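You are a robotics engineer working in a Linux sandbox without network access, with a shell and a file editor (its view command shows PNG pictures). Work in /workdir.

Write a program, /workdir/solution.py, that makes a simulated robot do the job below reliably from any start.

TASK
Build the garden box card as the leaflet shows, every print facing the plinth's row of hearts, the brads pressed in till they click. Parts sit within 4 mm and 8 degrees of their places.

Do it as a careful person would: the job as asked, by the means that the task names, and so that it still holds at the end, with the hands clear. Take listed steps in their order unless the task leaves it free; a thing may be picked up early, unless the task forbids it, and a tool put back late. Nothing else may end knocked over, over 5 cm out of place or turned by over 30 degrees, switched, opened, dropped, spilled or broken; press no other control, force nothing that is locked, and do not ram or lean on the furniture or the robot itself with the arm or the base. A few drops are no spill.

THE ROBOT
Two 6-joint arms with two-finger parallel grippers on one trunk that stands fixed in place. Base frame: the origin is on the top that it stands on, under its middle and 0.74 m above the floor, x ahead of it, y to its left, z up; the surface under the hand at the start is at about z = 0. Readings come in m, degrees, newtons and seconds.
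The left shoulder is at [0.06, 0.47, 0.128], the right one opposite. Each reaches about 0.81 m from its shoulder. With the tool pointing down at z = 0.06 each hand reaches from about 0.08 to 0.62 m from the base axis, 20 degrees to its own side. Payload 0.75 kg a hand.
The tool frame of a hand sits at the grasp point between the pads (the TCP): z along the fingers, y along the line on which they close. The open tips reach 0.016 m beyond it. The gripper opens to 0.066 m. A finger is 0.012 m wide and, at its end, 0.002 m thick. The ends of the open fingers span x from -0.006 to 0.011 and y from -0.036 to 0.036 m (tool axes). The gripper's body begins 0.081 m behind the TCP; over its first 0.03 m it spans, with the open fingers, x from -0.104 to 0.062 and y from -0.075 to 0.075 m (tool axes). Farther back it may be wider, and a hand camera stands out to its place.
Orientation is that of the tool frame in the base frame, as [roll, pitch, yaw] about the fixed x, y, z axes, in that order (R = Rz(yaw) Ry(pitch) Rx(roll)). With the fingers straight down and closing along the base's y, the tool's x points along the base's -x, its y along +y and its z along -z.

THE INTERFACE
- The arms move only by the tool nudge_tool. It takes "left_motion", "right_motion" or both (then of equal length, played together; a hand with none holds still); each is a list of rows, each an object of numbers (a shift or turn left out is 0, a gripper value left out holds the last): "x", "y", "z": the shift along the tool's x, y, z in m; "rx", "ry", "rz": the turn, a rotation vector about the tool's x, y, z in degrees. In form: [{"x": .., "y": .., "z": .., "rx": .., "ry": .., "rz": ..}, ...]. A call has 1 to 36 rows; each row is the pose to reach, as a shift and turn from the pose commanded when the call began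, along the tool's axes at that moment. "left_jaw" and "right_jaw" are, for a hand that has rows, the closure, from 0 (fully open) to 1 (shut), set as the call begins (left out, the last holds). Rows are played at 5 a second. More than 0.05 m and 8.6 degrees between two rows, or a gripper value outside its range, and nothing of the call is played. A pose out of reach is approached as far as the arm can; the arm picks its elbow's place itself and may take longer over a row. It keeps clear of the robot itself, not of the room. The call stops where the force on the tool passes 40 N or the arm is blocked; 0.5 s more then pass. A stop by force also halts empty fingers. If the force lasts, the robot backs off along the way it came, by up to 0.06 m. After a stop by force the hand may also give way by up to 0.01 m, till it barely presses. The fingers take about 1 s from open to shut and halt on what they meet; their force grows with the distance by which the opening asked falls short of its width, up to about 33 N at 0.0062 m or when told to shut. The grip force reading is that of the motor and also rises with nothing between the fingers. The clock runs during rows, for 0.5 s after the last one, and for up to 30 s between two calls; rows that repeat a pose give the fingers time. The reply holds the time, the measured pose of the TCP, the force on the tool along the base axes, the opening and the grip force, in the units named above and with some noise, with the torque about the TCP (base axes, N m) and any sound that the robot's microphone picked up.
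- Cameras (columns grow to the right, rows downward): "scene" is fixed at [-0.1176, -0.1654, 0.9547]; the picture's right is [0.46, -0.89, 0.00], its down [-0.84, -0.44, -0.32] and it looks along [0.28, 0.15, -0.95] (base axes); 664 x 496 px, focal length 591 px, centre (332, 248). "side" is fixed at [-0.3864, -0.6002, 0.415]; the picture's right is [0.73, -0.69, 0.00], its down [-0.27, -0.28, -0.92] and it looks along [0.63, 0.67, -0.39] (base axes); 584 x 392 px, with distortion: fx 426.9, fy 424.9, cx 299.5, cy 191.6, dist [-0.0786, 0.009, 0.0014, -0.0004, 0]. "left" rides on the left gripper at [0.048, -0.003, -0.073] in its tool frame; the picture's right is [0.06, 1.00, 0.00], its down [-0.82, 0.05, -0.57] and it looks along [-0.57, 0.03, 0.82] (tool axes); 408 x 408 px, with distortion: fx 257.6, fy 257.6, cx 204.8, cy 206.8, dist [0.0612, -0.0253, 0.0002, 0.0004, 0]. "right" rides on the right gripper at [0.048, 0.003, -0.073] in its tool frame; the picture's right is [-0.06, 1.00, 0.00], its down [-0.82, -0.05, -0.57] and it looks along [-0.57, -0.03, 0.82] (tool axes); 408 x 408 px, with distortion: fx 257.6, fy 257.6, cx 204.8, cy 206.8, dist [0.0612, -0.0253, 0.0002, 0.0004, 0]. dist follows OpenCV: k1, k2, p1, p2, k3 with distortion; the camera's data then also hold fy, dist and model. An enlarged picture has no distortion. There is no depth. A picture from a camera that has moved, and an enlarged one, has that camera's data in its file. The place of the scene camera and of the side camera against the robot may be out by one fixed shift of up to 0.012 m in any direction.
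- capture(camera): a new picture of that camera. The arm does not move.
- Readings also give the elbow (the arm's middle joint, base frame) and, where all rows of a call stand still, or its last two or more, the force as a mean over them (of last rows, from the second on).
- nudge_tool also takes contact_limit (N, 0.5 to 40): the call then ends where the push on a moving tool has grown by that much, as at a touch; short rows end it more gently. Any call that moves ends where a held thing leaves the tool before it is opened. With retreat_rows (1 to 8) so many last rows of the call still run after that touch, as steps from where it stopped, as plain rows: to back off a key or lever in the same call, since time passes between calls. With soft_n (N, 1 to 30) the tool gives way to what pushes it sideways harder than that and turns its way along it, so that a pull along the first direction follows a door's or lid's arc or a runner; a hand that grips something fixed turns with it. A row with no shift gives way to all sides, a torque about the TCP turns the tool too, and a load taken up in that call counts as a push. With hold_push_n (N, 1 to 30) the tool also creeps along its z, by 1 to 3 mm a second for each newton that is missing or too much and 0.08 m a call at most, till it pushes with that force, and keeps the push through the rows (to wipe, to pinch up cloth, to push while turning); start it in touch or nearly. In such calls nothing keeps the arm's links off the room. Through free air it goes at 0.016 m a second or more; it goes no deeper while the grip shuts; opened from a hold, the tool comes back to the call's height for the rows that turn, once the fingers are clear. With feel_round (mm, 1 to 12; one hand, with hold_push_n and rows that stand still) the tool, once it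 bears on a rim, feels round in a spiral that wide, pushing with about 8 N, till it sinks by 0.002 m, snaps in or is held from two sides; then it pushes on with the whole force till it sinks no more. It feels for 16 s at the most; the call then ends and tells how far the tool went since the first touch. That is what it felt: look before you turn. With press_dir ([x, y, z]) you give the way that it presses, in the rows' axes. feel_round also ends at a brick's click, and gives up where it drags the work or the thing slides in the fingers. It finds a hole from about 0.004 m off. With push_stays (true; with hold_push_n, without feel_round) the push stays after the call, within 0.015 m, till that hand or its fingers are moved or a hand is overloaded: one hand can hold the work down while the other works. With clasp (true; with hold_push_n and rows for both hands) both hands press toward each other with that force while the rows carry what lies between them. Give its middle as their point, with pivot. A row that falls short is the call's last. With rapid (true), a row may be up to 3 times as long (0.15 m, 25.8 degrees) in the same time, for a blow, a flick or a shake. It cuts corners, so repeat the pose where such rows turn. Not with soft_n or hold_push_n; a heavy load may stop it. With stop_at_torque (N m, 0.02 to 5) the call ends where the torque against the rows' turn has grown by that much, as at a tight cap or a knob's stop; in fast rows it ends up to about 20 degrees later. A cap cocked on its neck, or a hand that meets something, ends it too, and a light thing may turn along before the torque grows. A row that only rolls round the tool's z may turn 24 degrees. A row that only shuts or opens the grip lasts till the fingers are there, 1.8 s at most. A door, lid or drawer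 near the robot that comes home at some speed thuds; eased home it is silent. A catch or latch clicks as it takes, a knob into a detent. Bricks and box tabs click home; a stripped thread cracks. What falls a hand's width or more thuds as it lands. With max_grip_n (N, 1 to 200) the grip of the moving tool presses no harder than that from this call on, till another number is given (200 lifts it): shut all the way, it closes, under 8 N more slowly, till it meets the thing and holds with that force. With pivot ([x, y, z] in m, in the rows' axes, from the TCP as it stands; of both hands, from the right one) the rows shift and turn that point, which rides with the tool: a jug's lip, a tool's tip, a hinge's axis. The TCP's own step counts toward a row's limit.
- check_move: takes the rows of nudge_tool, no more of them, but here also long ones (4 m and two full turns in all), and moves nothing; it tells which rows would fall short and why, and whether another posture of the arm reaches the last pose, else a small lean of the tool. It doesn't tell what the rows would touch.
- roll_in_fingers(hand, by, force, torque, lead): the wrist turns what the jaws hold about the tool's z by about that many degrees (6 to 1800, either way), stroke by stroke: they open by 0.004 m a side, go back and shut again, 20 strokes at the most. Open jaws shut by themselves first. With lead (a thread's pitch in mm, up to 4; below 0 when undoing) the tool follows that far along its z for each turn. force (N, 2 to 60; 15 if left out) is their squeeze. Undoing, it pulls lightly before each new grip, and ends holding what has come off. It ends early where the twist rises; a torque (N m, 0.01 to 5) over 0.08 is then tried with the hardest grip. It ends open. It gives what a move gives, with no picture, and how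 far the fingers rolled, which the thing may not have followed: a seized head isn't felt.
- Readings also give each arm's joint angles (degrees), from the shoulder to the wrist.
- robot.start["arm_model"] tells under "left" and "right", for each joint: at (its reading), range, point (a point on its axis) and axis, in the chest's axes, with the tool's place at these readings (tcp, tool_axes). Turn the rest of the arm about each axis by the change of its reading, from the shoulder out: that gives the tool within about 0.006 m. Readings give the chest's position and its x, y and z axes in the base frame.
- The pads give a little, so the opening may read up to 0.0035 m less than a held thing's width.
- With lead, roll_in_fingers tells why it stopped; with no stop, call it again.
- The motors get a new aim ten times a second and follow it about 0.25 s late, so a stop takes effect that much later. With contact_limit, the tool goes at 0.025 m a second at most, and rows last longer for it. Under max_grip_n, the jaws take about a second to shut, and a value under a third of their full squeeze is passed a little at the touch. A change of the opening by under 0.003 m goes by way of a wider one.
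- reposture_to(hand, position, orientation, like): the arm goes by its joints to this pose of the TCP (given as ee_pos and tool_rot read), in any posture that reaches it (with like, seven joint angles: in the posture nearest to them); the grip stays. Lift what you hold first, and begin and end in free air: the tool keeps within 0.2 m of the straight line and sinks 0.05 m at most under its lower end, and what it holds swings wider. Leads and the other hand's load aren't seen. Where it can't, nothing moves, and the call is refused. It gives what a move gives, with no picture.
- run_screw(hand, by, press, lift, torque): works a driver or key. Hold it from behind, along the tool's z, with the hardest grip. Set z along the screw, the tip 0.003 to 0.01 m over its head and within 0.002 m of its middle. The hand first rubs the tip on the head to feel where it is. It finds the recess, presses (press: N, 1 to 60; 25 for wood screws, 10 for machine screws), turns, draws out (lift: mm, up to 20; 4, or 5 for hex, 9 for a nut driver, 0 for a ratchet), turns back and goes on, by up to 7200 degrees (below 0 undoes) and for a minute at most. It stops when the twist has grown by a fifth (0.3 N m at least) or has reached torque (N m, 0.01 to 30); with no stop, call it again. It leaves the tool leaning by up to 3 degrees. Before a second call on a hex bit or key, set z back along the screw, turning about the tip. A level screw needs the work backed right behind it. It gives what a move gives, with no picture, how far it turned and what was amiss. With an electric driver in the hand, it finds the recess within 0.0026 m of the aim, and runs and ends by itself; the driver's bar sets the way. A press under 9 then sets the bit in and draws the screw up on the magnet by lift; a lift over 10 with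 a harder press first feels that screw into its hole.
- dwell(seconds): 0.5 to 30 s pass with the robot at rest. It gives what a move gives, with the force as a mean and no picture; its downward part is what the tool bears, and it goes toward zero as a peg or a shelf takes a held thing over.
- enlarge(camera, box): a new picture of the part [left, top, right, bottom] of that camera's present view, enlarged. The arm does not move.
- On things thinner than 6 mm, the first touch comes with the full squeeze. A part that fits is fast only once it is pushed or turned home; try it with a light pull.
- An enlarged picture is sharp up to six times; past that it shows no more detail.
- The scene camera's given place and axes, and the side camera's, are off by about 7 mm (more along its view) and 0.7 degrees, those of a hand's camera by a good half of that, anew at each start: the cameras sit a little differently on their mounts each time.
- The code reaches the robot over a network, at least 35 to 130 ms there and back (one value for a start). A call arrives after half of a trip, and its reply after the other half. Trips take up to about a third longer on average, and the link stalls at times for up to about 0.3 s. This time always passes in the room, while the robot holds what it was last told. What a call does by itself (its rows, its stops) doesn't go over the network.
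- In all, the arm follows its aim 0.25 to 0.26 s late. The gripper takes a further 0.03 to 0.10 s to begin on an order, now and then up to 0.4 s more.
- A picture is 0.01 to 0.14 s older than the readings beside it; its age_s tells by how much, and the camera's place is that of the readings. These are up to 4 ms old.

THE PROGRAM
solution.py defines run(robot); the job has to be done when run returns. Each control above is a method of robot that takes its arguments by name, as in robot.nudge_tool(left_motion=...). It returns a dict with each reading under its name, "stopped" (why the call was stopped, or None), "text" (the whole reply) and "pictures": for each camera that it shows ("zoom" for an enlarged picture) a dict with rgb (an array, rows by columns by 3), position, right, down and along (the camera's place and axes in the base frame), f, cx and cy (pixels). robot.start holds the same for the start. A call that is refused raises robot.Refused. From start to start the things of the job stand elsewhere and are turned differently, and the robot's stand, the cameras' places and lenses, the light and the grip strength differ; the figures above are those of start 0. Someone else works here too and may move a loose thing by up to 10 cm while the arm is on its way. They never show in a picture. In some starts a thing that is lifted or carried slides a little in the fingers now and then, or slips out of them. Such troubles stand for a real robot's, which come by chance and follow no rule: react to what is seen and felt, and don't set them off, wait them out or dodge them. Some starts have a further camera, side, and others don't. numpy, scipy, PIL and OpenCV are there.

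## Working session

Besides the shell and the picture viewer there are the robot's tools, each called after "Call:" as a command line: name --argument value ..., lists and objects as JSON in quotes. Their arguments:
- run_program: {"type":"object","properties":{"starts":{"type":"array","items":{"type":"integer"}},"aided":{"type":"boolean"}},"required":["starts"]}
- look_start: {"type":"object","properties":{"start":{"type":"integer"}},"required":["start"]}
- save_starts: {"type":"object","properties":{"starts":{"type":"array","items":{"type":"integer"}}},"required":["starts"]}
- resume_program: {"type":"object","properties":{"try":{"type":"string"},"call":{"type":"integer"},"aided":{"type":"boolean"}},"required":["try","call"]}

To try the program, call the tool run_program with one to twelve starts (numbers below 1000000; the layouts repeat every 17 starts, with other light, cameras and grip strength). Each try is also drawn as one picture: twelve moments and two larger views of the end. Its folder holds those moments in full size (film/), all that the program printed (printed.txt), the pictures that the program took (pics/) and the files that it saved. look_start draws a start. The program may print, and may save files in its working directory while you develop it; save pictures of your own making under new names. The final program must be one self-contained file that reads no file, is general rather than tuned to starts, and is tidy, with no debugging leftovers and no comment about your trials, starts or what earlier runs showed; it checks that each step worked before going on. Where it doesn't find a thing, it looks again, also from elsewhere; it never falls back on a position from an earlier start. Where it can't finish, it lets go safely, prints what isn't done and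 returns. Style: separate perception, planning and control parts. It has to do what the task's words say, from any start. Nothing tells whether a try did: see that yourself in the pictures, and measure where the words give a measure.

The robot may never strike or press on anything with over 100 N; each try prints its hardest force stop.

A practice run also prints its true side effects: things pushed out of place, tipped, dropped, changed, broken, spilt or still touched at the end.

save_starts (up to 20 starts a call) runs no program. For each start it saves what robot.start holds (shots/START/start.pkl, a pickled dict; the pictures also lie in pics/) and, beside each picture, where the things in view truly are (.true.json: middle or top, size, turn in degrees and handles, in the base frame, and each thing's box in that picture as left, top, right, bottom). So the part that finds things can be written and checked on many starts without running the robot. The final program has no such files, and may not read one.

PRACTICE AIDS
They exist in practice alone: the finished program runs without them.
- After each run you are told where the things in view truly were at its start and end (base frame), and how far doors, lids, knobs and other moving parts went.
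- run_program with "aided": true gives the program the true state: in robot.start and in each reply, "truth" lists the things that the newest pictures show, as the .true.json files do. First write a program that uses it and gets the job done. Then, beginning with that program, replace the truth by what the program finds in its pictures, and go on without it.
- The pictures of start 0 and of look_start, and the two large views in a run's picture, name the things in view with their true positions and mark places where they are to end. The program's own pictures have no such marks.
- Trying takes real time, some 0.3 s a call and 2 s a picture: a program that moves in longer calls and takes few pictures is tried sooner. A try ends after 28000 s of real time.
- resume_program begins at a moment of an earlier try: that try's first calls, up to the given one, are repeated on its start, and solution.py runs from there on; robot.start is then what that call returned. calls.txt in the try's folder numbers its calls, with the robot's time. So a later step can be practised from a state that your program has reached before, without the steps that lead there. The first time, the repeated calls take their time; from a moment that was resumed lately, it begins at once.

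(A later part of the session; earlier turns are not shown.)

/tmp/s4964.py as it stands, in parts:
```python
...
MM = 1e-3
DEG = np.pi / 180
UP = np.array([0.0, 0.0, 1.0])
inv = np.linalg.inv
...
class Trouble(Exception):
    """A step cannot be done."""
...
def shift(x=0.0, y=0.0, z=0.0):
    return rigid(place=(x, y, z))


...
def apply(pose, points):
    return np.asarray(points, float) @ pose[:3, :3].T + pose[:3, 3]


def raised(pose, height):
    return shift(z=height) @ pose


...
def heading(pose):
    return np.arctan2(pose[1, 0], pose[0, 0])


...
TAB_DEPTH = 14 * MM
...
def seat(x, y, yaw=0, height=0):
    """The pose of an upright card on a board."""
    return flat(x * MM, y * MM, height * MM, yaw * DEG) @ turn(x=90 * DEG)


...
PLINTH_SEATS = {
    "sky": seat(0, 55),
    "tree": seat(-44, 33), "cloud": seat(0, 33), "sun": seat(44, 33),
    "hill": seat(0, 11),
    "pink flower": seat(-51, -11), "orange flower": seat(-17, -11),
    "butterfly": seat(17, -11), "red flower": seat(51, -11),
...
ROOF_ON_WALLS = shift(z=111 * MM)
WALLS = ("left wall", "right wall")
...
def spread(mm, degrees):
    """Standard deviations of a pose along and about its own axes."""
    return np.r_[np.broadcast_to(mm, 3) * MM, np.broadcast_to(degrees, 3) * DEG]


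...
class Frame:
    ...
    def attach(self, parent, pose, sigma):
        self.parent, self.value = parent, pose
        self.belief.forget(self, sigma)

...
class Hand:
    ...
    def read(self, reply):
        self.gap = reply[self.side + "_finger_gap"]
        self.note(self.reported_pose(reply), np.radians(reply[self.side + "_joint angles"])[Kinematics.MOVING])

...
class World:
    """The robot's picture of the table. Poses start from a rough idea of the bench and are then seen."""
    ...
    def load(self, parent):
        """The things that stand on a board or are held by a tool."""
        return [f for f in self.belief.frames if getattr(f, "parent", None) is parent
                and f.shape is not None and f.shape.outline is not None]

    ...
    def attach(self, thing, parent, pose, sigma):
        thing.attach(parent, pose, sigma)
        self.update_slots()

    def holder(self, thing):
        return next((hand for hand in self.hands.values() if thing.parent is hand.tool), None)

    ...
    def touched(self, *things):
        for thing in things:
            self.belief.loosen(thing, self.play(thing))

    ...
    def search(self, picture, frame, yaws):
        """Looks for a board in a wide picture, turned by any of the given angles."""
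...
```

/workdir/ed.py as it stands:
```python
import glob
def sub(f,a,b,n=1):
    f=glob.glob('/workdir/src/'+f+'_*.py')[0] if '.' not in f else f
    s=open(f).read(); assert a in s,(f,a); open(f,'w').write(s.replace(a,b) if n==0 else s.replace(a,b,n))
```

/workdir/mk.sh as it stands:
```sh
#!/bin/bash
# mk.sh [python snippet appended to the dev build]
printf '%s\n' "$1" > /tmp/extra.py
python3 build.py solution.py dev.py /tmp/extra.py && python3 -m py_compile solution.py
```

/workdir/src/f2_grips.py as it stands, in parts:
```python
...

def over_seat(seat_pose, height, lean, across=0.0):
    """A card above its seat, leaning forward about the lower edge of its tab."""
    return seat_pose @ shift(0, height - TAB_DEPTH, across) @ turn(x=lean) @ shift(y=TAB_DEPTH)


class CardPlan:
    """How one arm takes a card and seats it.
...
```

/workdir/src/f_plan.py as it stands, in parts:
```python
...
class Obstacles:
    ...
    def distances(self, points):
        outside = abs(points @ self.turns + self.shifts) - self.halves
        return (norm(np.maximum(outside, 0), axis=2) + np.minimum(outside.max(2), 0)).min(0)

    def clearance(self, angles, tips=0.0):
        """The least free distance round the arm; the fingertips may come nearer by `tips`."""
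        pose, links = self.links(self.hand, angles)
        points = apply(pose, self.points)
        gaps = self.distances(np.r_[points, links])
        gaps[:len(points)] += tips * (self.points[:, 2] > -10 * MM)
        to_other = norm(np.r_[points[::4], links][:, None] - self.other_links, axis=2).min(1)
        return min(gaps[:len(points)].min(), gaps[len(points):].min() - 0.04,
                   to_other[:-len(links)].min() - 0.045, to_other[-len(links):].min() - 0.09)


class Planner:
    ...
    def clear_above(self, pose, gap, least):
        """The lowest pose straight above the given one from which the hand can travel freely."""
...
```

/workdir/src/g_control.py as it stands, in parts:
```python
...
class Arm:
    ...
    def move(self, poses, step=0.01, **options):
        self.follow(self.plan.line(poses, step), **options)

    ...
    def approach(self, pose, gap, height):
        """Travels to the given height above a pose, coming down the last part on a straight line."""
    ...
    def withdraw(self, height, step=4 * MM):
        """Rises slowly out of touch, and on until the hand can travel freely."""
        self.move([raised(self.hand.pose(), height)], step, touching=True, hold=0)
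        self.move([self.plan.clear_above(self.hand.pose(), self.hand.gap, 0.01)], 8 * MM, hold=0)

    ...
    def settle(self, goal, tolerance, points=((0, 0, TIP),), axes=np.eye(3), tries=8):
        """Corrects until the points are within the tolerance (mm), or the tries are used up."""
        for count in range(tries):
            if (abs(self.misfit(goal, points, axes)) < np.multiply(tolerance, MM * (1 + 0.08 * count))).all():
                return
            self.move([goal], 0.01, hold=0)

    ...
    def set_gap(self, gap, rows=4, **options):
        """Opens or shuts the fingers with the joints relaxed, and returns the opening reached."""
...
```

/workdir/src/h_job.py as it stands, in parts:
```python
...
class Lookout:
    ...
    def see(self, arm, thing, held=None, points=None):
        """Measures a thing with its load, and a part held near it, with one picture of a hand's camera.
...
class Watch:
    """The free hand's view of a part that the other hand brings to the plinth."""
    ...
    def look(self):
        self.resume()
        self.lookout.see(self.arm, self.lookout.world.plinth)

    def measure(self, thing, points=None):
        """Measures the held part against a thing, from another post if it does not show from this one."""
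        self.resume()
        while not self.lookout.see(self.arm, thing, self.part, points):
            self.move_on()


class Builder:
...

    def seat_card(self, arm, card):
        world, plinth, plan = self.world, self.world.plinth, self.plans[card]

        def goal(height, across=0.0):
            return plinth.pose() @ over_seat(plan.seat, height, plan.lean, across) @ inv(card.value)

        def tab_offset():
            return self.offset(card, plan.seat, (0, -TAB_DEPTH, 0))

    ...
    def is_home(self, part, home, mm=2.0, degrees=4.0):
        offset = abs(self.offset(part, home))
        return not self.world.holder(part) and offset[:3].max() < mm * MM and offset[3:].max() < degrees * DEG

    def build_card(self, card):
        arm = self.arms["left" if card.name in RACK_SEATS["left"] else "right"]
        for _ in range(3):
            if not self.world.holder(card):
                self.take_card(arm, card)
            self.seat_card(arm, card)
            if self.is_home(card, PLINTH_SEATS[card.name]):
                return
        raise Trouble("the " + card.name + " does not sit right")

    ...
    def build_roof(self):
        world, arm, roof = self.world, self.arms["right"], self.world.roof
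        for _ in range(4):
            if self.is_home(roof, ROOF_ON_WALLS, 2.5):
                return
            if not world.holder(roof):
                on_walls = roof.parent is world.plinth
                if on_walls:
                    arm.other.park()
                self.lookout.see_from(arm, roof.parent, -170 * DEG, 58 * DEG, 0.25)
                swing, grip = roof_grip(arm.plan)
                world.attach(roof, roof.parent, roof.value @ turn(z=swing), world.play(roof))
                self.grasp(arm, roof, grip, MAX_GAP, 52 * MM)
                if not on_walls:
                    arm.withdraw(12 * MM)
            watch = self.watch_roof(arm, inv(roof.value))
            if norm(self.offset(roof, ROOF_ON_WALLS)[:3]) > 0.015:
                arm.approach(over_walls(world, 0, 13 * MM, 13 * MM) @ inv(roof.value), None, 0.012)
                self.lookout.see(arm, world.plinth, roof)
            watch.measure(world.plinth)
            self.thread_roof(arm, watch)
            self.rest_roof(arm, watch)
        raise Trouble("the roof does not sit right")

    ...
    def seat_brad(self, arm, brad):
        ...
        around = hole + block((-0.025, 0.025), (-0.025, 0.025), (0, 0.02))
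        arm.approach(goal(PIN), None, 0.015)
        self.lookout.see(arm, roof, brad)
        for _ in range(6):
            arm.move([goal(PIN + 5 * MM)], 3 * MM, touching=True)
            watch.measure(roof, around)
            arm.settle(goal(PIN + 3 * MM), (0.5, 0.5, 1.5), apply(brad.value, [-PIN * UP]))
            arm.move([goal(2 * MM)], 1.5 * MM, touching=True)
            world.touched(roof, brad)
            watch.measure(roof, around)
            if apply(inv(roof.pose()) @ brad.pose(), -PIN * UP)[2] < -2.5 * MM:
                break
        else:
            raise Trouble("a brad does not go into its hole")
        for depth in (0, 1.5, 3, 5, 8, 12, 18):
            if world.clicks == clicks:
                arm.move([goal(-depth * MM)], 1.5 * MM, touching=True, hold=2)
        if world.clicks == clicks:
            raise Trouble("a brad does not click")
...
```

```bash
cd /workdir && cat src/c_perception.py; sed -n 1,12p src/e_kin.py
```

```text
# ======================================================================================
# Perception
# ======================================================================================


def spread(mm, degrees):
    """Standard deviations of a pose along and about its own axes."""
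    return np.r_[np.broadcast_to(mm, 3) * MM, np.broadcast_to(degrees, 3) * DEG]


def in_plane(normal, mm, degrees):
    """The spread of a thing that can slide in a plane and turn in it; the normal is in its own axes."""
    return spread(mm * (1 - np.square(normal)), degrees * abs(normal))


class Belief:
    """The joint covariance of everything that is estimated; each frame owns six of its rows."""

    def __init__(self):
        self.frames = []
        self.covariance = np.zeros((0, 0))

    def enrol(self, frame, sigma):
        start = len(self.covariance)
        frame.rows = slice(start, start + 6)
        self.frames.append(frame)
        self.covariance = np.pad(self.covariance, (0, 6))
        self.loosen(frame, sigma)

    def loosen(self, frame, sigma):
        self.covariance[frame.rows, frame.rows] += np.diag(np.square(sigma))

    def forget(self, frame, sigma, keep=0.0):
        self.covariance[frame.rows] *= keep
        self.covariance[:, frame.rows] *= keep
        self.loosen(frame, sigma * np.sqrt(1 - keep ** 2))

    def root(self):
        values, vectors = np.linalg.eigh(self.covariance)
        return (vectors * np.sqrt(np.maximum(values, 0)))[:, values > 1e-13]

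    def snapshot(self):
        return self.covariance.copy(), [frame.value.copy() for frame in self.frames]

    def restore(self, snapshot):
        self.covariance = snapshot[0].copy()
        for frame, value in zip(self.frames, snapshot[1]):
            frame.value = value.copy()

    def correct(self, change):
        for frame in self.frames:
            frame.correct(change[frame.rows])


class Frame:
    """A rigid thing whose pose in its parent (or in the base frame) is estimated."""

    def __init__(self, belief, name, parent, pose, sigma, shape=None):
        self.belief, self.name, self.parent, self.value, self.shape = belief, name, parent, pose, shape
        belief.enrol(self, sigma)

    def attach(self, parent, pose, sigma):
        self.parent, self.value = parent, pose
        self.belief.forget(self, sigma)

    def correct(self, change):
        if change.any():
            self.value = self.value @ twist_pose(change)

    def pose(self):
        return self.parent.pose() @ self.value if self.parent else self.value

    def sensitivity(self):
        """How the frame moves in the base frame (a twist about its origin) with each estimate."""
        result = self.parent.sensitivity() if self.parent else np.zeros((6, len(self.belief.covariance)))
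        pose = self.pose()
        axes = pose[:3, :3]
        result[:, self.rows] = np.block([[axes, np.cross(pose[:3, 3], axes.T).T], [np.zeros((3, 3)), axes]])
        return result


class Joints:
    """The end of an arm's chain; what is estimated is the error of each joint reading."""

    def __init__(self, belief, kinematics):
        self.belief, self.kinematics = belief, kinematics
        self.value = np.zeros(6)
        self.reading = None
        belief.enrol(self, np.array([1.8, 1.2, 1.2, 3.0, 2.0, 3.0]) * DEG)

    def correct(self, change):
        self.value = self.value + change

    def pose(self):
        return self.kinematics.forward(self.reading + self.value)[0]

    def sensitivity(self):
        _, axes, points = self.kinematics.forward(self.reading + self.value)
        result = np.zeros((6, len(self.belief.covariance)))
        result[:, self.rows] = np.c_[np.cross(points, axes), axes].T
        return result


class Picture:
    """An undistorted picture with the frame of the camera that took it."""

    LEVELS = (1.5, 3, 6)     # how many pixels an edge may be off in the maps of each level

    def __init__(self, data, camera):
        self.rgb, self.camera = data["rgb"], camera
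        self.focal, self.centre = data["f"], np.array([data["cx"], data["cy"]]) - 0.5
        self.size = np.array(self.rgb.shape[1::-1])
        self.log = np.log(cv2.GaussianBlur(self.rgb.astype(np.float32), (0, 0), 0.8) + 14)
        self.maps = None

    def project(self, points, pose=None):
        local = apply(inv(self.camera.pose() if pose is None else pose), points)
        return local[..., :2] / np.maximum(local[..., 2:], 1e-3) * self.focal + self.centre

    def rays(self, pixels):
        directions = np.c_[(np.atleast_2d(pixels) - self.centre) / self.focal, np.ones(len(np.atleast_2d(pixels)))]
        return unit(directions @ self.camera.pose()[:3, :3].T)

    def on_level(self, pixels, height):
        eye, rays = self.camera.pose()[:3, 3], self.rays(pixels)
        return eye + rays * ((height - eye[2]) / np.minimum(rays[:, 2], -1e-3))[:, None]

    def edge_maps(self):
        """Per level, at half size: 16 maps of edges by the direction in which they darken, 8 of any."""
        if self.maps is None:
            gx, gy = (cv2.Sobel(self.log, -1, i, 1 - i, scale=1 / 8) for i in (1, 0))
            maps = [None] * 24
            for k in range(8):
                c, s = np.cos(k * np.pi / 8), np.sin(k * np.pi / 8)
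                across = c * gx + s * gy
                strength = np.maximum(norm(across, axis=2) - 1.5 * norm(c * gy - s * gx, axis=2) - 0.006, 0)
                strength = (strength / (strength + 0.04)).astype(np.float32)
                darkens = across.sum(2) < 0
                maps[k], maps[k + 8], maps[k + 16] = strength * darkens, strength * ~darkens, strength
            maps = [cv2.GaussianBlur(m, (0, 0), 0.8) for m in maps]
            self.maps = []
            for reach in self.LEVELS:
                disc = cv2.getStructuringElement(cv2.MORPH_ELLIPSE, (2 * int(reach) + 1,) * 2)
                level = np.array([cv2.GaussianBlur(cv2.dilate(m, disc), (0, 0), reach / 2)[::2, ::2] for m in maps])
                level[:, [0, -1]] = level[:, :, [0, -1]] = 0.1
                self.maps.append(level)
        return self.maps

    def edges_across(self, pixels, normals, dark, reach):
        """Offsets and strengths of the colour steps on a short line across each expected edge."""
        offsets = np.arange(-reach, reach + 0.1, 0.5)
        line = pixels[:, None] + offsets[:, None] * normals[:, None]
        sideways = (normals[:, ::-1] * (1, -1))[:, None]
        profile = sum(cv2.remap(self.log, (line + k * sideways).astype(np.float32), None, cv2.INTER_LINEAR,
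                                borderMode=cv2.BORDER_REPLICATE) for k in (-1.5, -0.5, 0.5, 1.5)) / 4
        slope = gaussian_filter1d(profile, 1.0, axis=1, order=1, mode="nearest") * 2
        strength = norm(slope, axis=2) * ~(dark[:, None] & (slope.sum(2) > 0))
        before, here, after = strength[:, :-2], strength[:, 1:-1], strength[:, 2:]
        peak = (here > before) & (here >= after) & (here > 0.018)
        places = offsets[1:-1] + 0.25 * (after - before) / np.maximum(2 * here - before - after, 1e-6) * peak
        return places, peak * here / (here + 0.04)


class Edges:
    """The edge points of some things that a picture should show, and how they move in it."""

    def __init__(self, picture, things, screens, hulls, border=3):
        camera, camera_motion = picture.camera.pose(), picture.camera.sensitivity()
        eye = camera[:3, 3]
        parts = []
        for index, thing in enumerate(things):
            pose, rows = thing.pose(), thing.shape.rows
            points = apply(pose, rows[:, :3])
            tangents, across, face, side = (rows[:, k:k + 3] @ pose[:3, :3].T for k in (3, 6, 9, 12))
            sight = unit(eye - points)
            pixels = picture.project(points, camera)
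            facing = np.c_[(face * sight).sum(1), (side * sight).sum(1)]
            seen = np.select([rows[:, 15] == Shape.SMOOTH, rows[:, 15] == Shape.PRINTED],
                             [facing.prod(1) < 0, facing[:, 0] > 0.35], facing.max(1) > 0.02) \
                & (abs((tangents * sight).sum(1)) < 0.97) & (-sight @ camera[:3, 2] > 0.2) \
                & ((pixels > border) & (pixels < picture.size - 1 - border)).all(1)
            for screen, screen_pose in screens:
                seen[seen] = ~self.behind(screen, screen_pose, eye, points[seen], screen is thing)
            for mask, distance in hulls:
                column, row = np.clip(pixels, 0, picture.size - 1).astype(int).T
                seen &= ~(mask[row, column] & (norm(eye - points, axis=1) > distance))
            points, pixels = points[seen], pixels[seen]
            normals = unit(picture.project(points + 1e-4 * tangents[seen], camera) - pixels)[:, ::-1] * (1, -1)
            outward = picture.project(points + 1e-4 * across[seen], camera) - pixels
            normals[(normals * outward).sum(1) < 0] *= -1
            depth = (points - eye) @ camera[:3, 2]
            slopes = (picture.focal * camera[:3, :2].T - (pixels - picture.centre)[..., None] * camera[:3, 2]) \
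                / depth[:, None, None]
            motion = np.concatenate([slopes, np.cross(points[:, None], slopes)], 2) \
                @ (thing.sensitivity() - camera_motion)
            parts.append((pixels, normals, rows[seen, 15] == Shape.DARK, motion, np.full(len(points), index)))
        self.pixels, self.normals, self.dark, self.motion, self.owner = (np.concatenate(p) for p in zip(*parts))

    @staticmethod
    def behind(screen, pose, eye, points, own):
        """Which points the flat outline of `screen` hides from the eye."""
        into = inv(pose)
        eye, points = apply(into, eye), apply(into, points)
        crossing = eye[2] * points[:, 2] < 0
        spots = eye[:2] + (points[:, :2] - eye[:2]) * (eye[2] / (eye[2] - points[:, 2] + 1e-12))[:, None]
        outline = screen.shape.outline
        near = crossing & ((spots > outline.min(0) - 2 * MM) & (spots < outline.max(0) + 2 * MM)).all(1)
        near &= abs(points[:, 2]) > 2 * MM if own else abs(points[:, 2]) > 0.3 * MM
        contour = (outline / MM).astype(np.float32)
        near[near] = [cv2.pointPolygonTest(contour, (x, y), True) > -1.5 for x, y in spots[near] / MM]
        return near


class Matcher:
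    """Updates the belief by laying the edge models of things on a picture."""

    def __init__(self, belief):
        self.belief = belief
        self.random = np.random.default_rng(0)

    def surroundings(self, picture, hands):
        screens = [(f, f.pose()) for f in self.belief.frames
                   if getattr(f, "shape", None) and f.shape.outline is not None]
        camera = picture.camera.pose()
        hulls = []
        for hand in hands:
            for corners in hand.hulls()[:2 if picture.camera is hand.camera else None]:
                corners = corners[(corners - camera[:3, 3]) @ camera[:3, 2] > 0.01]
                if len(corners) > 2:
                    mask = np.zeros(picture.size[::-1], np.uint8)
                    hull = cv2.convexHull(picture.project(corners, camera).astype(np.int32))
                    cv2.polylines(cv2.fillConvexPoly(mask, hull, 1), [hull], True, 1, 8)
                    hulls.append((mask > 0, norm(corners - camera[:3, 3], axis=1).min()))
        return screens, hulls

    def scan(self, picture, edges, root, effort=1.0):
        """Tries many likely states and returns the one that puts most edges on edges, with its score."""
        pick = self.random.permutation(len(edges.pixels))[:220]
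        motion = edges.motion[pick] @ root
        _, sizes, modes = np.linalg.svd(motion.reshape(-1, root.shape[1]), full_matrices=False)
        sizes = sizes[:7] / np.sqrt(len(pick))
        modes = modes[:max(1, (sizes > 0.7).sum())]
        sizes = sizes[:len(modes)]
        motion = (motion @ modes.T / 2).astype(np.float32)
        pixels = (edges.pixels[pick] / 2 + 0.5).astype(np.float32)
        bins = np.round(np.arctan2(*edges.normals[pick].T[::-1]) * 8 / np.pi).astype(int) % 16
        bins = np.where(edges.dark[pick], bins, 16 + bins % 8)

        def scores(states, level):
            maps = picture.edge_maps()[level]
            totals = []
            for chunk in np.array_split(states.astype(np.float32), len(states) // 2000 + 1):
                u, v = (np.clip(pixels[:, k] + chunk @ motion[:, k].T, 0, maps.shape[2 - k] - 1).astype(np.int32)
                        for k in (0, 1))
                totals.append(maps[bins, v, u].mean(1))
            return np.concatenate(totals) - 0.006 * np.square(states).sum(1)

        count = int(effort * np.clip(12 * np.prod(np.maximum(sizes / 5, 1)), 600, 24000))
        states = self.random.normal(size=(count, len(modes))) * 1.25
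        states[0] = 0
        for level, keep, step in ((2, 60, 5), (2, 40, 3), (1, 25, 2), (1, 12, 1.5), (0, 6, 1), (0, 3, 0.6)):
            best = states[np.argsort(-scores(states, level))[:keep]]
            jitter = self.random.normal(size=(keep, int(effort * 900 / keep), len(modes))) * np.minimum(step / sizes, 0.5)
            states = np.r_[best, (best[:, None] + jitter).reshape(-1, len(modes))]
        final = scores(states, 0)
        return modes.T @ states[final.argmax()], final.max()

    def match(self, picture, things, hands):
        """Fits the things; returns for each the number of points in view and the share that matched."""
        belief = self.belief
        start, root = belief.snapshot(), belief.root()
        state = np.zeros(root.shape[1])
        screens, hulls = self.surroundings(picture, hands)
        for window in (None, None, 2.5, 1.5, 1.2):
            edges = Edges(picture, things, screens, hulls)
            if len(edges.pixels) < 12:
                belief.restore(start)
                return [(0, 0.0)] * len(things)
            if window is None:
                reach = 0.25 if state.any() else 1.0
                state = state + reach * self.scan(picture, edges, root * reach)[0]
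            else:
                places, strengths = picture.edges_across(edges.pixels, edges.normals, edges.dark, 7)
                motion = (edges.normals[..., None] * edges.motion).sum(1) @ root
                base, each = motion @ state, np.arange(len(motion))
                for _ in range(5):
                    errors = places - (motion @ state - base)[:, None]
                    fitness = strengths * np.exp(-0.5 * np.square(errors / window))
                    choice = fitness.argmax(1)
                    weights = fitness[each, choice] / 1.2 ** 2
                    information = np.eye(len(state)) + motion.T @ (motion * weights[:, None])
                    state = np.linalg.solve(information, motion.T @ (weights * (places[each, choice] + base)))
            belief.restore(start)
            belief.correct(root @ state)
            screens, hulls = self.surroundings(picture, hands)
        belief.covariance = root @ np.linalg.solve(information, root.T)
        hit = ((abs(errors) < 1.3) & (strengths > 0.4)).any(1)
        return [(int(own.sum()), float(hit[own].mean()) if own.any() else 0.0)
                for own in (edges.owner == index for index in range(len(things)))]

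    def sweep(self, picture, board, things, hands, yaws):
        """Rates turned copies of a board's pose; returns the best poses, the best one first."""
        start, root = self.belief.snapshot(), self.belief.root()
        rated = []
        for yaw in yaws:
            board.value = board.value @ turn(z=yaw)
            edges = Edges(picture, things, *self.surroundings(picture, hands))
            if len(edges.pixels) >= 40:
                state, score = self.scan(picture, edges, root, 0.4)
                self.belief.correct(root @ state)
                rated.append((score, board.value))
            self.belief.restore(start)
        return [pose for _, pose in sorted(rated, key=lambda item: -item[0])]


# ======================================================================================
# Planning
# ======================================================================================

WORK_PLACE = flat(0.185, 0.06, BOARD_TOP, -90 * DEG)      # where both arms reach every slot of the plinth
WORK_RADIUS = 0.135                                       # nearer to it, the built card bars the way to a brad


class Kinematics:
    """One arm: base turn, shoulder, elbow and a wrist of three joints."""

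    MOVING = [0, 1, 3, 4, 5, 6]      # of the seven joints in the readings
```

```bash
cd /workdir && cat > /tmp/e.py <<'EOF'
from ed import sub
s=open('src/h_job.py').read()
a=s.index('    def seat_card(self'); b=s.index('    def build_card(self')
new='''    def tab_offset(self, card):
        """How far the lower edge of a card's tab is along, above and across the bottom of its slot."""
        return self.offset(card, self.plans[card].seat, (0, -TAB_DEPTH, 0))[:3]

    def card_goal(self, card, height, along=0.0, across=0.0):
        plan = self.plans[card]
        return self.world.plinth.pose() @ over_seat(plan.seat @ shift(along, 0, across), height, plan.lean) @ inv(card.value)

    def line_up(self, arm, card, watch, across):
        """Brings the tab just above its slot."""
        plinth, half = self.world.plinth, (card.shape.tab / 2 - 2) * MM
        arm.move([self.card_goal(card, TAB_DEPTH + 8 * MM)], 8 * MM)
        watch.measure(plinth)
        self.lookout.see(arm, plinth, card)
        tab = apply(card.value, [(-half, -TAB_DEPTH, 0), (half, -TAB_DEPTH, 0)])
        arm.move([self.card_goal(card, TAB_DEPTH + 3 * MM, 0, across)], 3 * MM, hold=0)
        arm.settle(self.card_goal(card, TAB_DEPTH + 2 * MM, 0, across), (0.8, 1.2, 0.5), tab,
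                   (plinth.pose() @ self.plans[card].seat)[:3, :3], tries=6)

    def peck_in(self, arm, card, across):
        """Pushes the tab down in short pecks, and steers it back toward the middle where it catches."""
        early, steer = self.plans[card].early, np.zeros(2)
        height = self.tab_offset(card)[1]
        for _ in range(6):
            lowest = max(min(height, 12 * MM) - 6 * MM, early - 1 * MM)
            arm.move([self.card_goal(card, lowest, steer[0], steer[1] + across)], 1.5 * MM, touching=True)
            along, height, aside = self.tab_offset(card)
            if not early + 1.5 * MM < height < TAB_DEPTH - 0.5 * MM:
                return
            steer = np.clip(steer / 2 - (along, aside - across), -2 * MM, 2 * MM)

    def seat_card(self, arm, card):
        world, plinth, plan = self.world, self.world.plinth, self.plans[card]
        outward = 0.02 * (np.sign(plan.seat[:2, 3] @ plan.seat[:2, 2]) if card.name in WALLS else 1)
        entry = self.card_goal(card, TAB_DEPTH, 0, outward)
        watch = Watch(self.lookout, arm, card, [self.card_goal(card, 0), arm.plan.clear_above(entry, arm.hand.gap, 0.02)],
                      apply(plinth.pose(), plan.seat[:3, 3] / 2 + 0.02 * UP),
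                      heading(plinth.pose()) - (90 - 48 * arm.hand.sign) * DEG, 38 * DEG, 0.3)
        arm.approach(self.card_goal(card, TAB_DEPTH, 0, outward), None, 0.02)
        inside = False
        for across in np.array([0, 0, 0, 0.6, -0.6, 0, 1.2, -1.2, 0]) * MM:
            if not inside:
                self.line_up(arm, card, watch, across)
            self.peck_in(arm, card, across * (not inside))
            world.touched(plinth, card)
            watch.measure(plinth)
            along, height, aside = self.tab_offset(card)
            inside = height < max(9 * MM, plan.early + 3 * MM) and max(abs(along), abs(aside)) < 3 * MM
            if inside and height < plan.early + 3 * MM:
                break
            if not inside:
                arm.move([raised(arm.hand.pose(), TAB_DEPTH + 4 * MM - height)], 3 * MM, touching=True, hold=0)
        else:
            raise Trouble("the " + card.name + " does not go into its slot")
        arm.set_gap(CardPlan.RELEASED)
        drop = max(height, 0) / 2
        world.attach(card, plinth, PLINTH_SEATS[card.name] @ shift(y=drop), World.STANDING + spread((0, drop / MM, 0), (0, 0, 1)))
        arm.withdraw(18 * MM)
        watch.look()

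    def is_home(self, part, home, mm=2.5, degrees=5.0):
        offset = abs(self.offset(part, home))
        return not self.world.holder(part) and offset[:3].max() < mm * MM and offset[3:].max() < degrees * DEG

'''
open('src/h_job.py','w').write(s[:a]+new+s[b:])
sub('h','self.is_home(roof, ROOF_ON_WALLS, 2.5)','self.is_home(roof, ROOF_ON_WALLS)')
sub('h','def is_home(self, part, home, mm=2.5, degrees=5.0):','def is_home(self, part, home):')
sub('h','< mm * MM and offset[3:].max() < degrees * DEG','< 2.5 * MM and offset[3:].max() < 5 * DEG')
sub('f2','def over_seat(seat_pose, height, lean, across=0.0):','def over_seat(seat_pose, height, lean):')
sub('f2','seat_pose @ shift(0, height - TAB_DEPTH, across) @','seat_pose @ shift(y=height - TAB_DEPTH) @')
# fingertips allowance only downward
sub('f','''the fingertips may come nearer by `tips`."""
        pose, links = self.links(self.hand, angles)
        points = apply(pose, self.points)
        gaps = self.distances(np.r_[points, links])
        gaps[:len(points)] += tips * (self.points[:, 2] > -10 * MM)
''','''the fingertips may come lower by `tips`."""
        pose, links = self.links(self.hand, angles)
        points = apply(pose, self.points) + tips * (self.points[:, 2:] > -10 * MM) * UP
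        gaps = self.distances(np.r_[points, links])
''')
# brad after the push need not show
sub('h','''            world.touched(roof, brad)
            watch.measure(roof, around)
''','''            world.touched(roof, brad)
            self.lookout.see(watch.arm, roof, brad, around)
''')
EOF
PYTHONPATH=. python3 /tmp/e.py
./mk.sh "
RESUME=('/workdir/runs/019_start5','ck_pink_flower.pkl')
def STEPS(B):
    W=B.world
    def drill():
        card=W.cards['pink flower']; arm=B.arms['right']; plinth=W.plinth
        B.take_card(arm,card); plan=B.plans[card]
        entry=B.card_goal(card,TAB_DEPTH,0,.02)
        watch=Watch(B.lookout,arm,card,[B.card_goal(card,0),arm.plan.clear_above(entry,arm.hand.gap,.02)],apply(plinth.pose(),plan.seat[:3,3]/2+.02*UP),heading(plinth.pose())-(90-48*arm.hand.sign)*DEG,38*DEG,.3)
        arm.approach(entry,None,.02)
        for k in range(12):
            B.line_up(arm,card,watch,0); B.peck_in(arm,card,0); W.touched(plinth,card); watch.measure(plinth)
            h=B.tab_offset(card)[1]; say('RESULT',mm(h))
            arm.move([raised(arm.hand.pose(),TAB_DEPTH+4*MM-h)],3*MM,touching=True,hold=0)
    return [('pink flower',drill)]
"; python3 -c "
import pickle;print(pickle.load(open('runs/019_start5/ck_pink_flower.pkl','rb'))['calls'])"
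```

```text
217
```

Call:
resume_program --try "019_start5" --call 217 --aided true

```text
start 5: the program ran to its end; ended at 557 s after 175 calls; force stops 0; side effects: wd pink is still touched; picture: runs/020_start5/film.png
truly, at the start (base frame, m): slotted plinth middle [0.149, 0.048, 0.009], turned -74.0 degrees; sky panel middle [0.17, 0.265, 0.065], turned -90.0 degrees; tree cut-out middle [0.244, -0.263, 0.057], turned -89.0 degrees; cloud cut-out middle [0.245, -0.333, 0.058], turned -89.0 degrees; sun cut-out middle [0.243, -0.193, 0.062], turned -89.0 degrees; hill strip middle [0.129, 0.265, 0.038], turned -90.0 degrees; pink flower cut-out middle [0.191, -0.29, 0.041], turned -89.0 degrees; orange flower cut-out middle [0.191, -0.342, 0.044], turned -89.0 degrees; butterfly cut-out middle [0.19, -0.238, 0.047], turned -89.0 degrees; red flower cut-out middle [0.189, -0.186, 0.039], turned -89.0 degrees; meadow strip middle [0.087, 0.265, 0.028], turned -90.0 degrees; hello banner middle [0.045, 0.265, 0.022], turned -90.0 degrees; dotted side wall middle [0.213, 0.265, 0.071], turned -90.0 degrees; dotted side wall middle [0.255, 0.265, 0.071], turned -90.0 degrees; roof strip middle [0.104, -0.265, 0.03], turned -89.0 degrees; pink brad middle [0.298, -0.195, 0.009], turned -168.0 degrees
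truly, at the end (base frame, m): slotted plinth middle [0.178, 0.05, 0.009], turned -87.0 degrees; sky panel middle [0.233, 0.053, 0.063], turned -87.0 degrees; tree cut-out middle [0.208, 0.096, 0.055], turned -87.0 degrees; cloud cut-out middle [0.211, 0.051, 0.056], turned -87.0 degrees; sun cut-out middle [0.213, 0.008, 0.06], turned -87.0 degrees; hill strip middle [0.189, 0.05, 0.036], turned -87.0 degrees; pink flower cut-out middle [0.164, 0.101, 0.06], turned -87.0 degrees; butterfly cut-out middle [0.19, -0.238, 0.047], turned -89.0 degrees; red flower cut-out middle [0.189, -0.186, 0.039], turned -89.0 degrees; meadow strip middle [0.087, 0.265, 0.028], turned -90.0 degrees; hello banner middle [0.045, 0.265, 0.022], turned -90.0 degrees; dotted side wall middle [0.213, 0.265, 0.071], turned -90.0 degrees; dotted side wall middle [0.255, 0.265, 0.071], turned -90.0 degrees; roof strip middle [0.104, -0.265, 0.03], turned -89.0 degrees; pink brad middle [0.298, -0.195, 0.009], turned -168.0 degrees; pink brad middle [0.195, -0.116, 0.009], turned 82.0 degrees
end 392 557 341
```

```bash
cd /workdir && grep -E "settle|touch|offset|RESULT" runs/020_start5/log.txt | cut -c1-110 | awk '/touch/{t=$0; sub(/.*err/,"",t); sub(/gap.*/,"",t); next} /offset/{o=$0; sub(/.*flower /,"",o); print "    ",$1,o,t; t=""; next} {print}' | cut -c1-110 | head -100
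```

```text
 224   settle right 1 [-1.4 -1.2 -3.3] -> [0.3 0.1 0.1]
 225   settle right 0 [-0.4 0.5 -0.7] -> [-0.4 0.5 -0.7]
 238   settle right 0 [0.0 0.2 -0.0 0.0 0.2 -0.1] -> [0.0 0.2 -0.0 0.0 0.2 -0.1]
     238 [0.0 16.2 -0.0 0.1 0.1 0.0]  [-1.3 -0.6 0.4] F [0.4, -0.6, -2.8] 
     239 [0.7 5.6 0.0 0.1 -0.0 0.0]  [-0.1 -0.7 -0.4] F [-0.2, 1.6, 2.1] 
     240 [0.7 -0.1 0.0 -0.0 -0.0 0.3]  [-0.0 -1.2 0.3] F [0.3, -3.0, 3.2] 
     241 [1.0 -0.5 0.1 0.1 0.1 1.0] 
 241 RESULT [-0.5]
 248   settle right 2 [2.4 -7.7 0.6 2.4 -7.5 0.6] -> [0.0 0.5 0.1 0.0 0.4 0.1]
     248 [0.0 16.4 0.1 -0.1 0.2 -0.1]  [-0.9 -2.2 -11.4] F [0.9, 1.0, -3.1] 
     249 [0.1 9.6 -0.7 0.1 0.0 -0.3]  [0.6 -0.4 3.6] F [-1.9, -6.7, 4.9] 
     250 [0.2 9.2 -0.5 0.1 0.0 -0.3]  [1.1 -0.5 5.6] F [-0.4, -4.8, 4.7] 
     251 [-0.7 9.0 -1.4 0.1 -0.1 -0.5]  [2.1 -0.0 5.9] F [0.3, -1.8, 7.9] 
     252 [-0.4 6.6 -1.0 0.1 -0.1 -0.5]  [2.7 0.5 3.6] F [0.5, -0.5, 2.1] 
     253 [-0.2 3.6 -0.8 0.1 -0.1 -0.4]  [2.6 0.4 3.0] F [-0.4, -1.1, 0.4] 
     254 [-0.0 2.1 -0.6 0.0 -0.1 -0.3]  [2.4 0.3 3.1] F [0.7, -0.1, 0.8] 
     255 [1.6 0.8 -1.1 0.1 -0.5 1.5] 
 255 RESULT [0.8]
 260   settle right 0 [-0.2 0.0 0.0 -0.2 0.1 0.0] -> [-0.2 0.0 0.0 -0.2 0.1 0.0]
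     260 [-0.2 16.1 0.0 0.1 0.0 0.3]  [-0.7 -1.6 -4.5] F [0.7, 0.1, -1.8] 
     261 [1.6 7.2 -1.4 0.0 -0.1 -0.0]  [1.4 -1.6 1.2] F [1.3, 1.9, 1.6] 
     262 [0.1 7.6 -2.1 0.3 -0.3 -0.4]  [3.2 -1.9 6.4] F [-0.6, -5.3, 0.4] 
     263 [-0.9 6.8 -2.1 0.3 -0.2 -0.4]  [3.8 -0.2 5.2] F [-0.6, -6.0, 0.7] 
     264 [-0.4 1.8 -1.5 0.4 -0.2 -0.5]  [3.0 0.5 1.0] F [1.5, 4.6, 1.6] 
     265 [0.9 2.2 -0.8 0.3 0.2 -0.2]  [2.5 -0.3 3.2] F [0.0, -0.4, 0.5] 
     266 [0.7 2.3 -0.8 0.3 0.2 -0.2]  [2.3 -1.4 3.3] F [-0.1, -2.6, -0.2] 
     267 [2.1 1.9 -1.2 0.4 0.0 0.5] 
 267 RESULT [1.9]
 277   settle right 5 [-2.8 7.3 -2.0 -2.8 7.2 -2.0] -> [0.6 0.6 0.5 0.6 0.6 0.5]
     277 [0.6 16.6 0.5 -0.1 -0.0 0.2]  [-0.6 -1.7 -0.8] F [0.7, 1.8, -2.3] 
     278 [-1.3 11.5 0.3 -0.1 -0.1 -0.3]  [-0.3 1.0 5.5] F [0.9, -1.4, 7.1] 
     279 [-2.5 11.5 -0.2 0.2 0.3 -1.1]  [-0.4 2.7 6.1] F [-0.9, 0.1, 3.7] 
     280 [-1.9 11.4 0.2 -0.0 -0.2 -0.9]  [-0.2 2.9 6.0] F [-0.6, -0.8, 5.1] 
     281 [-1.8 11.4 -0.1 0.1 0.2 -0.9]  [-0.3 2.8 6.0] F [1.7, 2.5, 8.3] 
     282 [-1.7 11.4 0.0 0.0 0.1 -1.1]  [-0.1 2.5 6.1] F [1.6, 5.1, 9.7] 
     283 [-1.6 11.5 -0.0 0.3 0.1 -1.1]  [-0.3 2.5 6.1] F [0.1, 1.2, 6.6] 
     284 [-1.8 10.8 -0.9 0.3 -0.1 -1.1] 
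 284 RESULT [10.8]
 290   settle right 1 [-0.6 1.8 -0.2 -0.6 1.8 -0.2] -> [-0.3 0.0 -0.3 -0.3 0.0 -0.3]
     290 [-0.3 16.0 -0.3 -0.0 -0.1 0.1]  [-0.3 -0.6 -2.4] F [0.2, 0.0, -2.4] 
     291 [-1.5 11.6 -1.5 0.2 -0.0 -0.5]  [1.3 1.0 5.6] F [0.3, -0.3, 9.0] 
     292 [-1.8 11.5 -1.3 0.2 -0.2 -1.0]  [2.5 2.3 5.9] F [1.8, 3.2, 7.2] 
     293 [-0.1 10.1 -0.3 0.1 -0.1 -0.6]  [2.1 1.6 4.6] F [0.6, -2.5, 6.3] 
     294 [-0.4 10.2 -0.5 0.1 -0.2 -0.6]  [1.7 0.9 6.2] F [-0.3, -3.5, 7.7] 
     295 [-0.5 10.2 -0.6 0.1 -0.1 -0.5]  [1.6 0.9 6.0] F [0.5, -2.9, 8.4] 
     296 [-0.8 10.0 -0.9 0.1 -0.2 -0.6]  [1.9 1.1 5.9] F [0.9, -0.7, 10.5] 
     297 [-0.2 10.0 -1.0 0.1 -0.2 -0.2] 
 297 RESULT [10.0]
 304   settle right 2 [-2.5 3.4 -0.4 -2.5 3.4 -0.4] -> [0.6 -1.3 -0.2 0.6 -1.3 -0.2]
     304 [0.6 14.7 -0.2 0.0 0.3 0.1]  [-0.6 -0.6 -4.0] F [0.0, 2.3, -2.7] 
     305 [0.8 11.9 0.2 -0.1 0.1 -0.0]  [-0.0 -0.8 5.9] F [0.0, -5.1, 7.2] 
     306 [-1.4 11.2 -1.2 0.2 -0.1 -0.4]  [0.8 0.2 5.3] F [0.1, -2.1, 7.7] 
     307 [0.3 7.9 -1.6 0.3 0.1 -0.3]  [2.4 0.4 2.8] F [0.9, -1.0, 8.1] 
     308 [0.3 7.3 -1.8 0.2 -0.1 -0.4]  [3.6 -0.4 5.3] F [0.8, -2.5, 9.0] 
     309 [0.2 3.7 -1.9 0.2 -0.2 -0.4]  [3.7 -0.8 2.4] F [0.3, -2.8, 2.2] 
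     310 [0.3 3.2 -1.5 0.2 -0.2 -0.3]  [3.4 -0.9 4.2] F [0.3, -1.5, 2.2] 
     311 [1.3 3.1 -1.5 0.2 -0.2 0.2] 
 311 RESULT [3.1]
 317   settle right 1 [2.0 0.4 -0.2 2.0 0.5 -0.2] -> [0.1 0.7 0.2 0.1 0.7 0.2]
     317 [0.1 16.7 0.2 -0.1 -0.0 -0.0]  [-0.5 -0.7 -1.6] F [0.1, 0.6, -1.7] 
     318 [0.8 8.0 -1.0 -0.0 -0.0 -0.2]  [1.1 -1.0 2.1] F [-0.9, -1.7, 4.6] 
     319 [0.3 7.9 -1.6 0.1 -0.2 -0.2]  [2.6 -1.2 5.9] F [-2.0, -10.0, 7.5] 
     320 [-1.4 7.7 -1.7 0.1 -0.6 -0.6]  [3.6 0.2 5.8] F [0.4, -3.4, 8.6] 
     321 [-0.5 3.4 -0.9 0.1 -0.4 -0.4]  [2.7 1.2 1.7] F [0.8, -0.5, 2.1] 
     322 [-0.6 0.3 -0.8 0.2 -0.0 -0.4]  [2.4 1.4 1.3] F [1.0, 0.5, 1.7] 
     323 [1.7 0.2 -1.0 0.2 -0.2 1.5] 
 323 RESULT [0.2]
 330   settle right 2 [-0.5 1.8 0.3 -0.5 1.8 0.3] -> [-0.7 0.6 -0.2 -0.7 0.6 -0.2]
     330 [-0.7 16.6 -0.2 -0.1 -0.1 0.1]  [0.0 1.6 -2.4] F [0.4, 1.7, -2.3] 
     331 [-0.9 10.3 -1.3 0.1 0.0 -0.1]  [1.1 0.9 4.3] F [0.3, -1.8, 8.0] 
     332 [-0.4 9.2 -1.2 0.3 -0.2 -0.6]  [2.2 0.7 5.0] F [1.3, 2.0, 4.8] 
     333 [0.1 8.4 -1.0 0.3 -0.0 -0.6]  [2.5 0.1 5.1] F [1.3, 0.8, 5.8] 
     334 [0.1 8.1 -1.0 0.2 -0.4 -0.5]  [2.7 -0.3 5.8] F [-1.3, -6.7, 4.7] 
     335 [0.1 8.0 -1.1 0.2 -0.1 -0.5]  [2.8 -0.4 5.9] F [-0.8, -7.4, 5.8] 
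     336 [-1.2 8.1 -1.5 0.1 -0.5 -0.7]  [3.4 0.5 6.1] F [-0.4, -7.9, 6.9] 
     337 [1.1 8.0 -1.5 0.1 -0.5 0.6] 
 337 RESULT [8.0]
 348   settle right 6 [-0.7 1.6 0.5 -0.7 1.6 0.5] -> [1.5 -1.6 0.4 1.5 -1.6 0.4]
     348 [1.5 14.4 0.4 -0.1 -0.2 0.2]  [-0.6 -1.0 -0.7] F [-0.5, 0.5, -2.5] 
     349 [0.2 8.7 -1.1 -0.1 -0.0 0.1]  [1.2 0.0 2.7] F [-0.8, -4.2, 5.3] 
     350 [-1.4 7.9 -2.0 -0.1 -0.1 -0.4]  [3.1 0.9 5.3] F [0.4, -1.6, 10.1] 
     351 [0.0 3.3 -1.0 0.2 -0.3 -0.3]  [2.8 1.1 1.3] F [1.6, 6.4, 0.6] 
     352 [0.2 1.1 -1.2 0.2 -0.2 -0.3]  [3.0 0.2 2.2] F [0.9, 2.4, 2.3] 
     353 [2.1 1.2 -1.1 0.2 -0.2 1.2] 
 353 RESULT [1.2]
 363   settle right 5 [0.7 2.0 -0.1 0.7 2.0 -0.1] -> [0.4 -0.5 -0.3 0.4 -0.5 -0.3]
     363 [0.4 15.5 -0.3 -0.0 -0.0 -0.1]  [-0.7 0.1 -0.5] F [0.5, 0.9, -2.9] 
     364 [1.5 3.0 -0.9 -0.1 -0.1 0.3]  [1.0 -1.2 -3.1] F [1.1, -1.2, 2.3] 
     365 [1.5 -1.9 -0.9 -0.2 -0.2 0.6]  [2.1 -2.3 -1.0] F [-1.9, -9.2, 4.2] 
     366 [1.2 -2.1 -1.1 -0.2 -0.3 0.7] 
 366 RESULT [-2.1]
 371   settle right 0 [-0.2 -0.9 0.0 -0.2 -0.9 0.0] -> [-0.2 -0.9 0.0 -0.2 -0.9 0.0]
     371 [-0.2 15.1 0.0 -0.0 -0.1 0.1]  [-0.4 -1.2 -3.1] F [-0.5, 0.7, -2.1] 
     372 [0.8 7.3 -1.5 -0.0 -0.5 -0.1]  [1.6 -0.8 1.3] F [1.0, -0.6, 6.3] 
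     373 [0.4 1.9 -1.2 -0.0 -0.4 0.1]  [2.8 -0.9 0.6] F [-0.7, 0.7, 1.6] 
     374 [1.0 -1.2 -1.0 0.0 -0.2 0.1]  [3.0 -1.5 -0.2] F [1.2, 1.4, 2.0] 
     375 [1.6 -1.3 -1.2 0.0 -0.3 0.5] 
 375 RESULT [-1.3]
 384   settle right 4 [1.7 -1.0 0.4 1.7 -0.9 0.4] -> [0.2 0.2 -0.3 0.2 0.2 -0.3]
     384 [0.2 16.2 -0.3 0.0 -0.1 0.1]  [-0.5 -1.0 -1.7] F [-0.6, 0.4, -2.7] 
```

```bash
cd /workdir && cat > ins2.py <<'EOF'
import re,glob,sys,numpy as np
rows=[]
for f in sorted(sum([glob.glob('runs/%s*/log.txt'%p) for p in sys.argv[1:]],[])):
    L=open(f).read().split('\n'); name=None
    for i,l in enumerate(L):
        if ' == ' in l: name=re.search('== (.*) sim',l).group(1)
        if ' plan ' in l: tilt=float(re.search(r'tilt (\S+)',l).group(1))
        m=re.search(r'settle (\w+) (\d+) \[.*\] -> \[(.*)\]',l)
        if m and len(m.group(3).split())==6 and name not in('roof',):
            seq=[]
            for x in L[i+1:i+30]:
                if 'offset' in x: seq.append([float(v) for v in re.search(r'\[(.*)\]',x).group(1).split()[:3]])
                if 'gap ' in x[:12] or 'settle' in x: break
                if 'offset' in x and len(seq)>=2: break
            if len(seq)==2: rows.append((m.group(1),name,tilt,[float(v) for v in m.group(3).split()[:3]],seq))
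for name in dict.fromkeys(r[1] for r in rows):
    R=[r for r in rows if r[1]==name]; ok=[r for r in R if r[4][1][1]<3]; bad=[r for r in R if r not in ok]
    f=lambda X:' '.join('%5.1f'%v for v in np.mean(X,0))+' sd'+' '.join('%4.1f'%v for v in np.std(X,0)) if len(X) else ''
    print('%-14s tilt %4.0f ok %d'%(name,np.mean([r[2] for r in R]),len(ok)),'start',f([r[3] for r in ok]),'| push1',f([r[4][0] for r in ok]),'| seen',f([r[4][1] for r in ok]))
    if bad: print('%-24s bad %d'%('',len(bad)),'start',f([r[3] for r in bad]),'| push1',f([r[4][0] for r in bad]),'| seen',f([r[4][1] for r in bad]))
EOF
python3 ins2.py 017 019
```

```text
sky            tilt    0 ok 8 start  -0.1  -0.4   0.0 sd 0.5  0.8  0.3 | push1   0.5   7.6  -0.4 sd 0.4  1.3  0.5 | seen   0.3   0.7  -0.3 sd 0.3  0.7  0.4
                         bad 1 start   0.3   1.0  -0.5 sd 0.0  0.0  0.0 | push1   1.7  10.8  -1.0 sd 0.0  0.0  0.0 | seen   1.8  10.9  -0.8 sd 0.0  0.0  0.0
tree           tilt  -20 ok 8 start  -0.1   0.6   0.2 sd 1.0  1.4  0.4 | push1  -0.2   5.3   0.1 sd 0.8  2.5  0.5 | seen   0.1   0.5  -0.2 sd 1.0  1.0  0.6
                         bad 2 start   0.2  -0.8   0.0 sd 0.2  0.6  0.5 | push1  -1.4  10.2  -0.8 sd 0.1  0.3  0.2 | seen  -0.4   6.9  -0.8 sd 0.3  3.3  0.2
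cloud          tilt  -10 ok 8 start  -0.1  -0.1   0.1 sd 0.5  0.7  0.2 | push1  -0.1   7.1  -0.1 sd 0.8  2.0  0.7 | seen   0.4   0.4  -0.3 sd 0.8  1.2  0.7
                         bad 2 start  -0.8  -0.1  -0.1 sd 0.1  1.2  0.1 | push1  -2.0  10.4  -1.3 sd 0.7  0.4  0.4 | seen  -0.7  10.2  -1.0 sd 0.2  0.2  0.3
sun            tilt  -10 ok 8 start   0.0   0.0   0.2 sd 0.6  0.7  0.3 | push1  -0.3   7.1  -0.4 sd 0.8  1.3  0.5 | seen  -0.2   0.8  -0.2 sd 0.6  1.0  0.6
pink flower    tilt  -20 ok 7 start   0.1  -0.0  -0.2 sd 0.5  0.7  0.3 | push1   0.2   6.6  -0.1 sd 0.7  1.7  0.5 | seen   0.8   0.3  -0.1 sd 0.8  1.3  0.6
                         bad 12 start  -0.1  -0.1  -0.1 sd 0.6  0.9  0.2 | push1  -1.0  10.8  -0.3 sd 1.1  1.7  0.7 | seen  -0.7  10.2  -0.6 sd 1.2  2.5  0.8
orange flower  tilt  -10 ok 7 start   0.1  -0.1   0.2 sd 0.6  0.7  0.2 | push1  -0.3   7.5  -0.2 sd 1.0  1.6  0.9 | seen   0.4   0.4  -0.2 sd 0.9  1.6  1.0
                         bad 4 start  -0.3   0.1  -0.3 sd 0.3  0.7  0.2 | push1  -1.6  11.0  -0.9 sd 0.6  0.8  0.3 | seen  -1.1  10.8  -0.8 sd 0.5  0.7  0.4
butterfly      tilt  -10 ok 7 start   0.4  -0.4  -0.1 sd 0.6  0.8  0.3 | push1  -0.2   8.2  -0.2 sd 0.8  1.4  0.4 | seen   0.1   0.4  -0.3 sd 0.4  1.2  0.5
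                         bad 2 start  -0.2   0.4  -0.5 sd 0.4  0.7  0.0 | push1  -1.6  10.3  -0.6 sd 0.2  0.2  0.5 | seen  -0.8   9.9  -0.7 sd 0.8  0.7  0.6
red flower     tilt    0 ok 7 start  -0.1  -0.3   0.0 sd 0.4  0.6  0.2 | push1   0.1   6.2  -0.1 sd 0.5  1.0  0.5 | seen   0.2   0.1  -0.2 sd 0.6  0.5  0.4
meadow         tilt  -10 ok 4 start  -0.2  -0.1  -0.1 sd 0.2  0.5  0.2 | push1   0.2   7.7  -0.7 sd 0.6  1.2  0.6 | seen   0.4   1.0  -0.7 sd 0.9  0.9  0.5
                         bad 4 start   0.1  -0.7   0.0 sd 0.3  0.4  0.4 | push1   0.3   8.4   0.0 sd 0.4  1.6  0.4 | seen   0.1   6.7  -0.2 sd 0.1  2.7  0.5
banner         tilt  -10 ok 7 start  -0.2  -0.4   0.1 sd 0.3  0.5  0.2 | push1   0.5   6.7   0.1 sd 0.4  0.8  0.3 | seen   0.7   0.1  -0.2 sd 0.6  0.4  0.2
left wall      tilt    0 ok 9 start   0.2  -0.1   0.2 sd 0.5  0.6  0.2 | push1  -0.3   6.7  -0.2 sd 0.3  0.6  0.3 | seen  -0.1  -0.3  -0.2 sd 0.4  0.5  0.3
right wall     tilt    0 ok 6 start   0.1   0.1   0.1 sd 0.4  0.5  0.6 | push1   0.0   6.5  -0.2 sd 0.3  2.1  0.4 | seen   0.4   0.4  -0.6 sd 0.5  0.6  0.6
```

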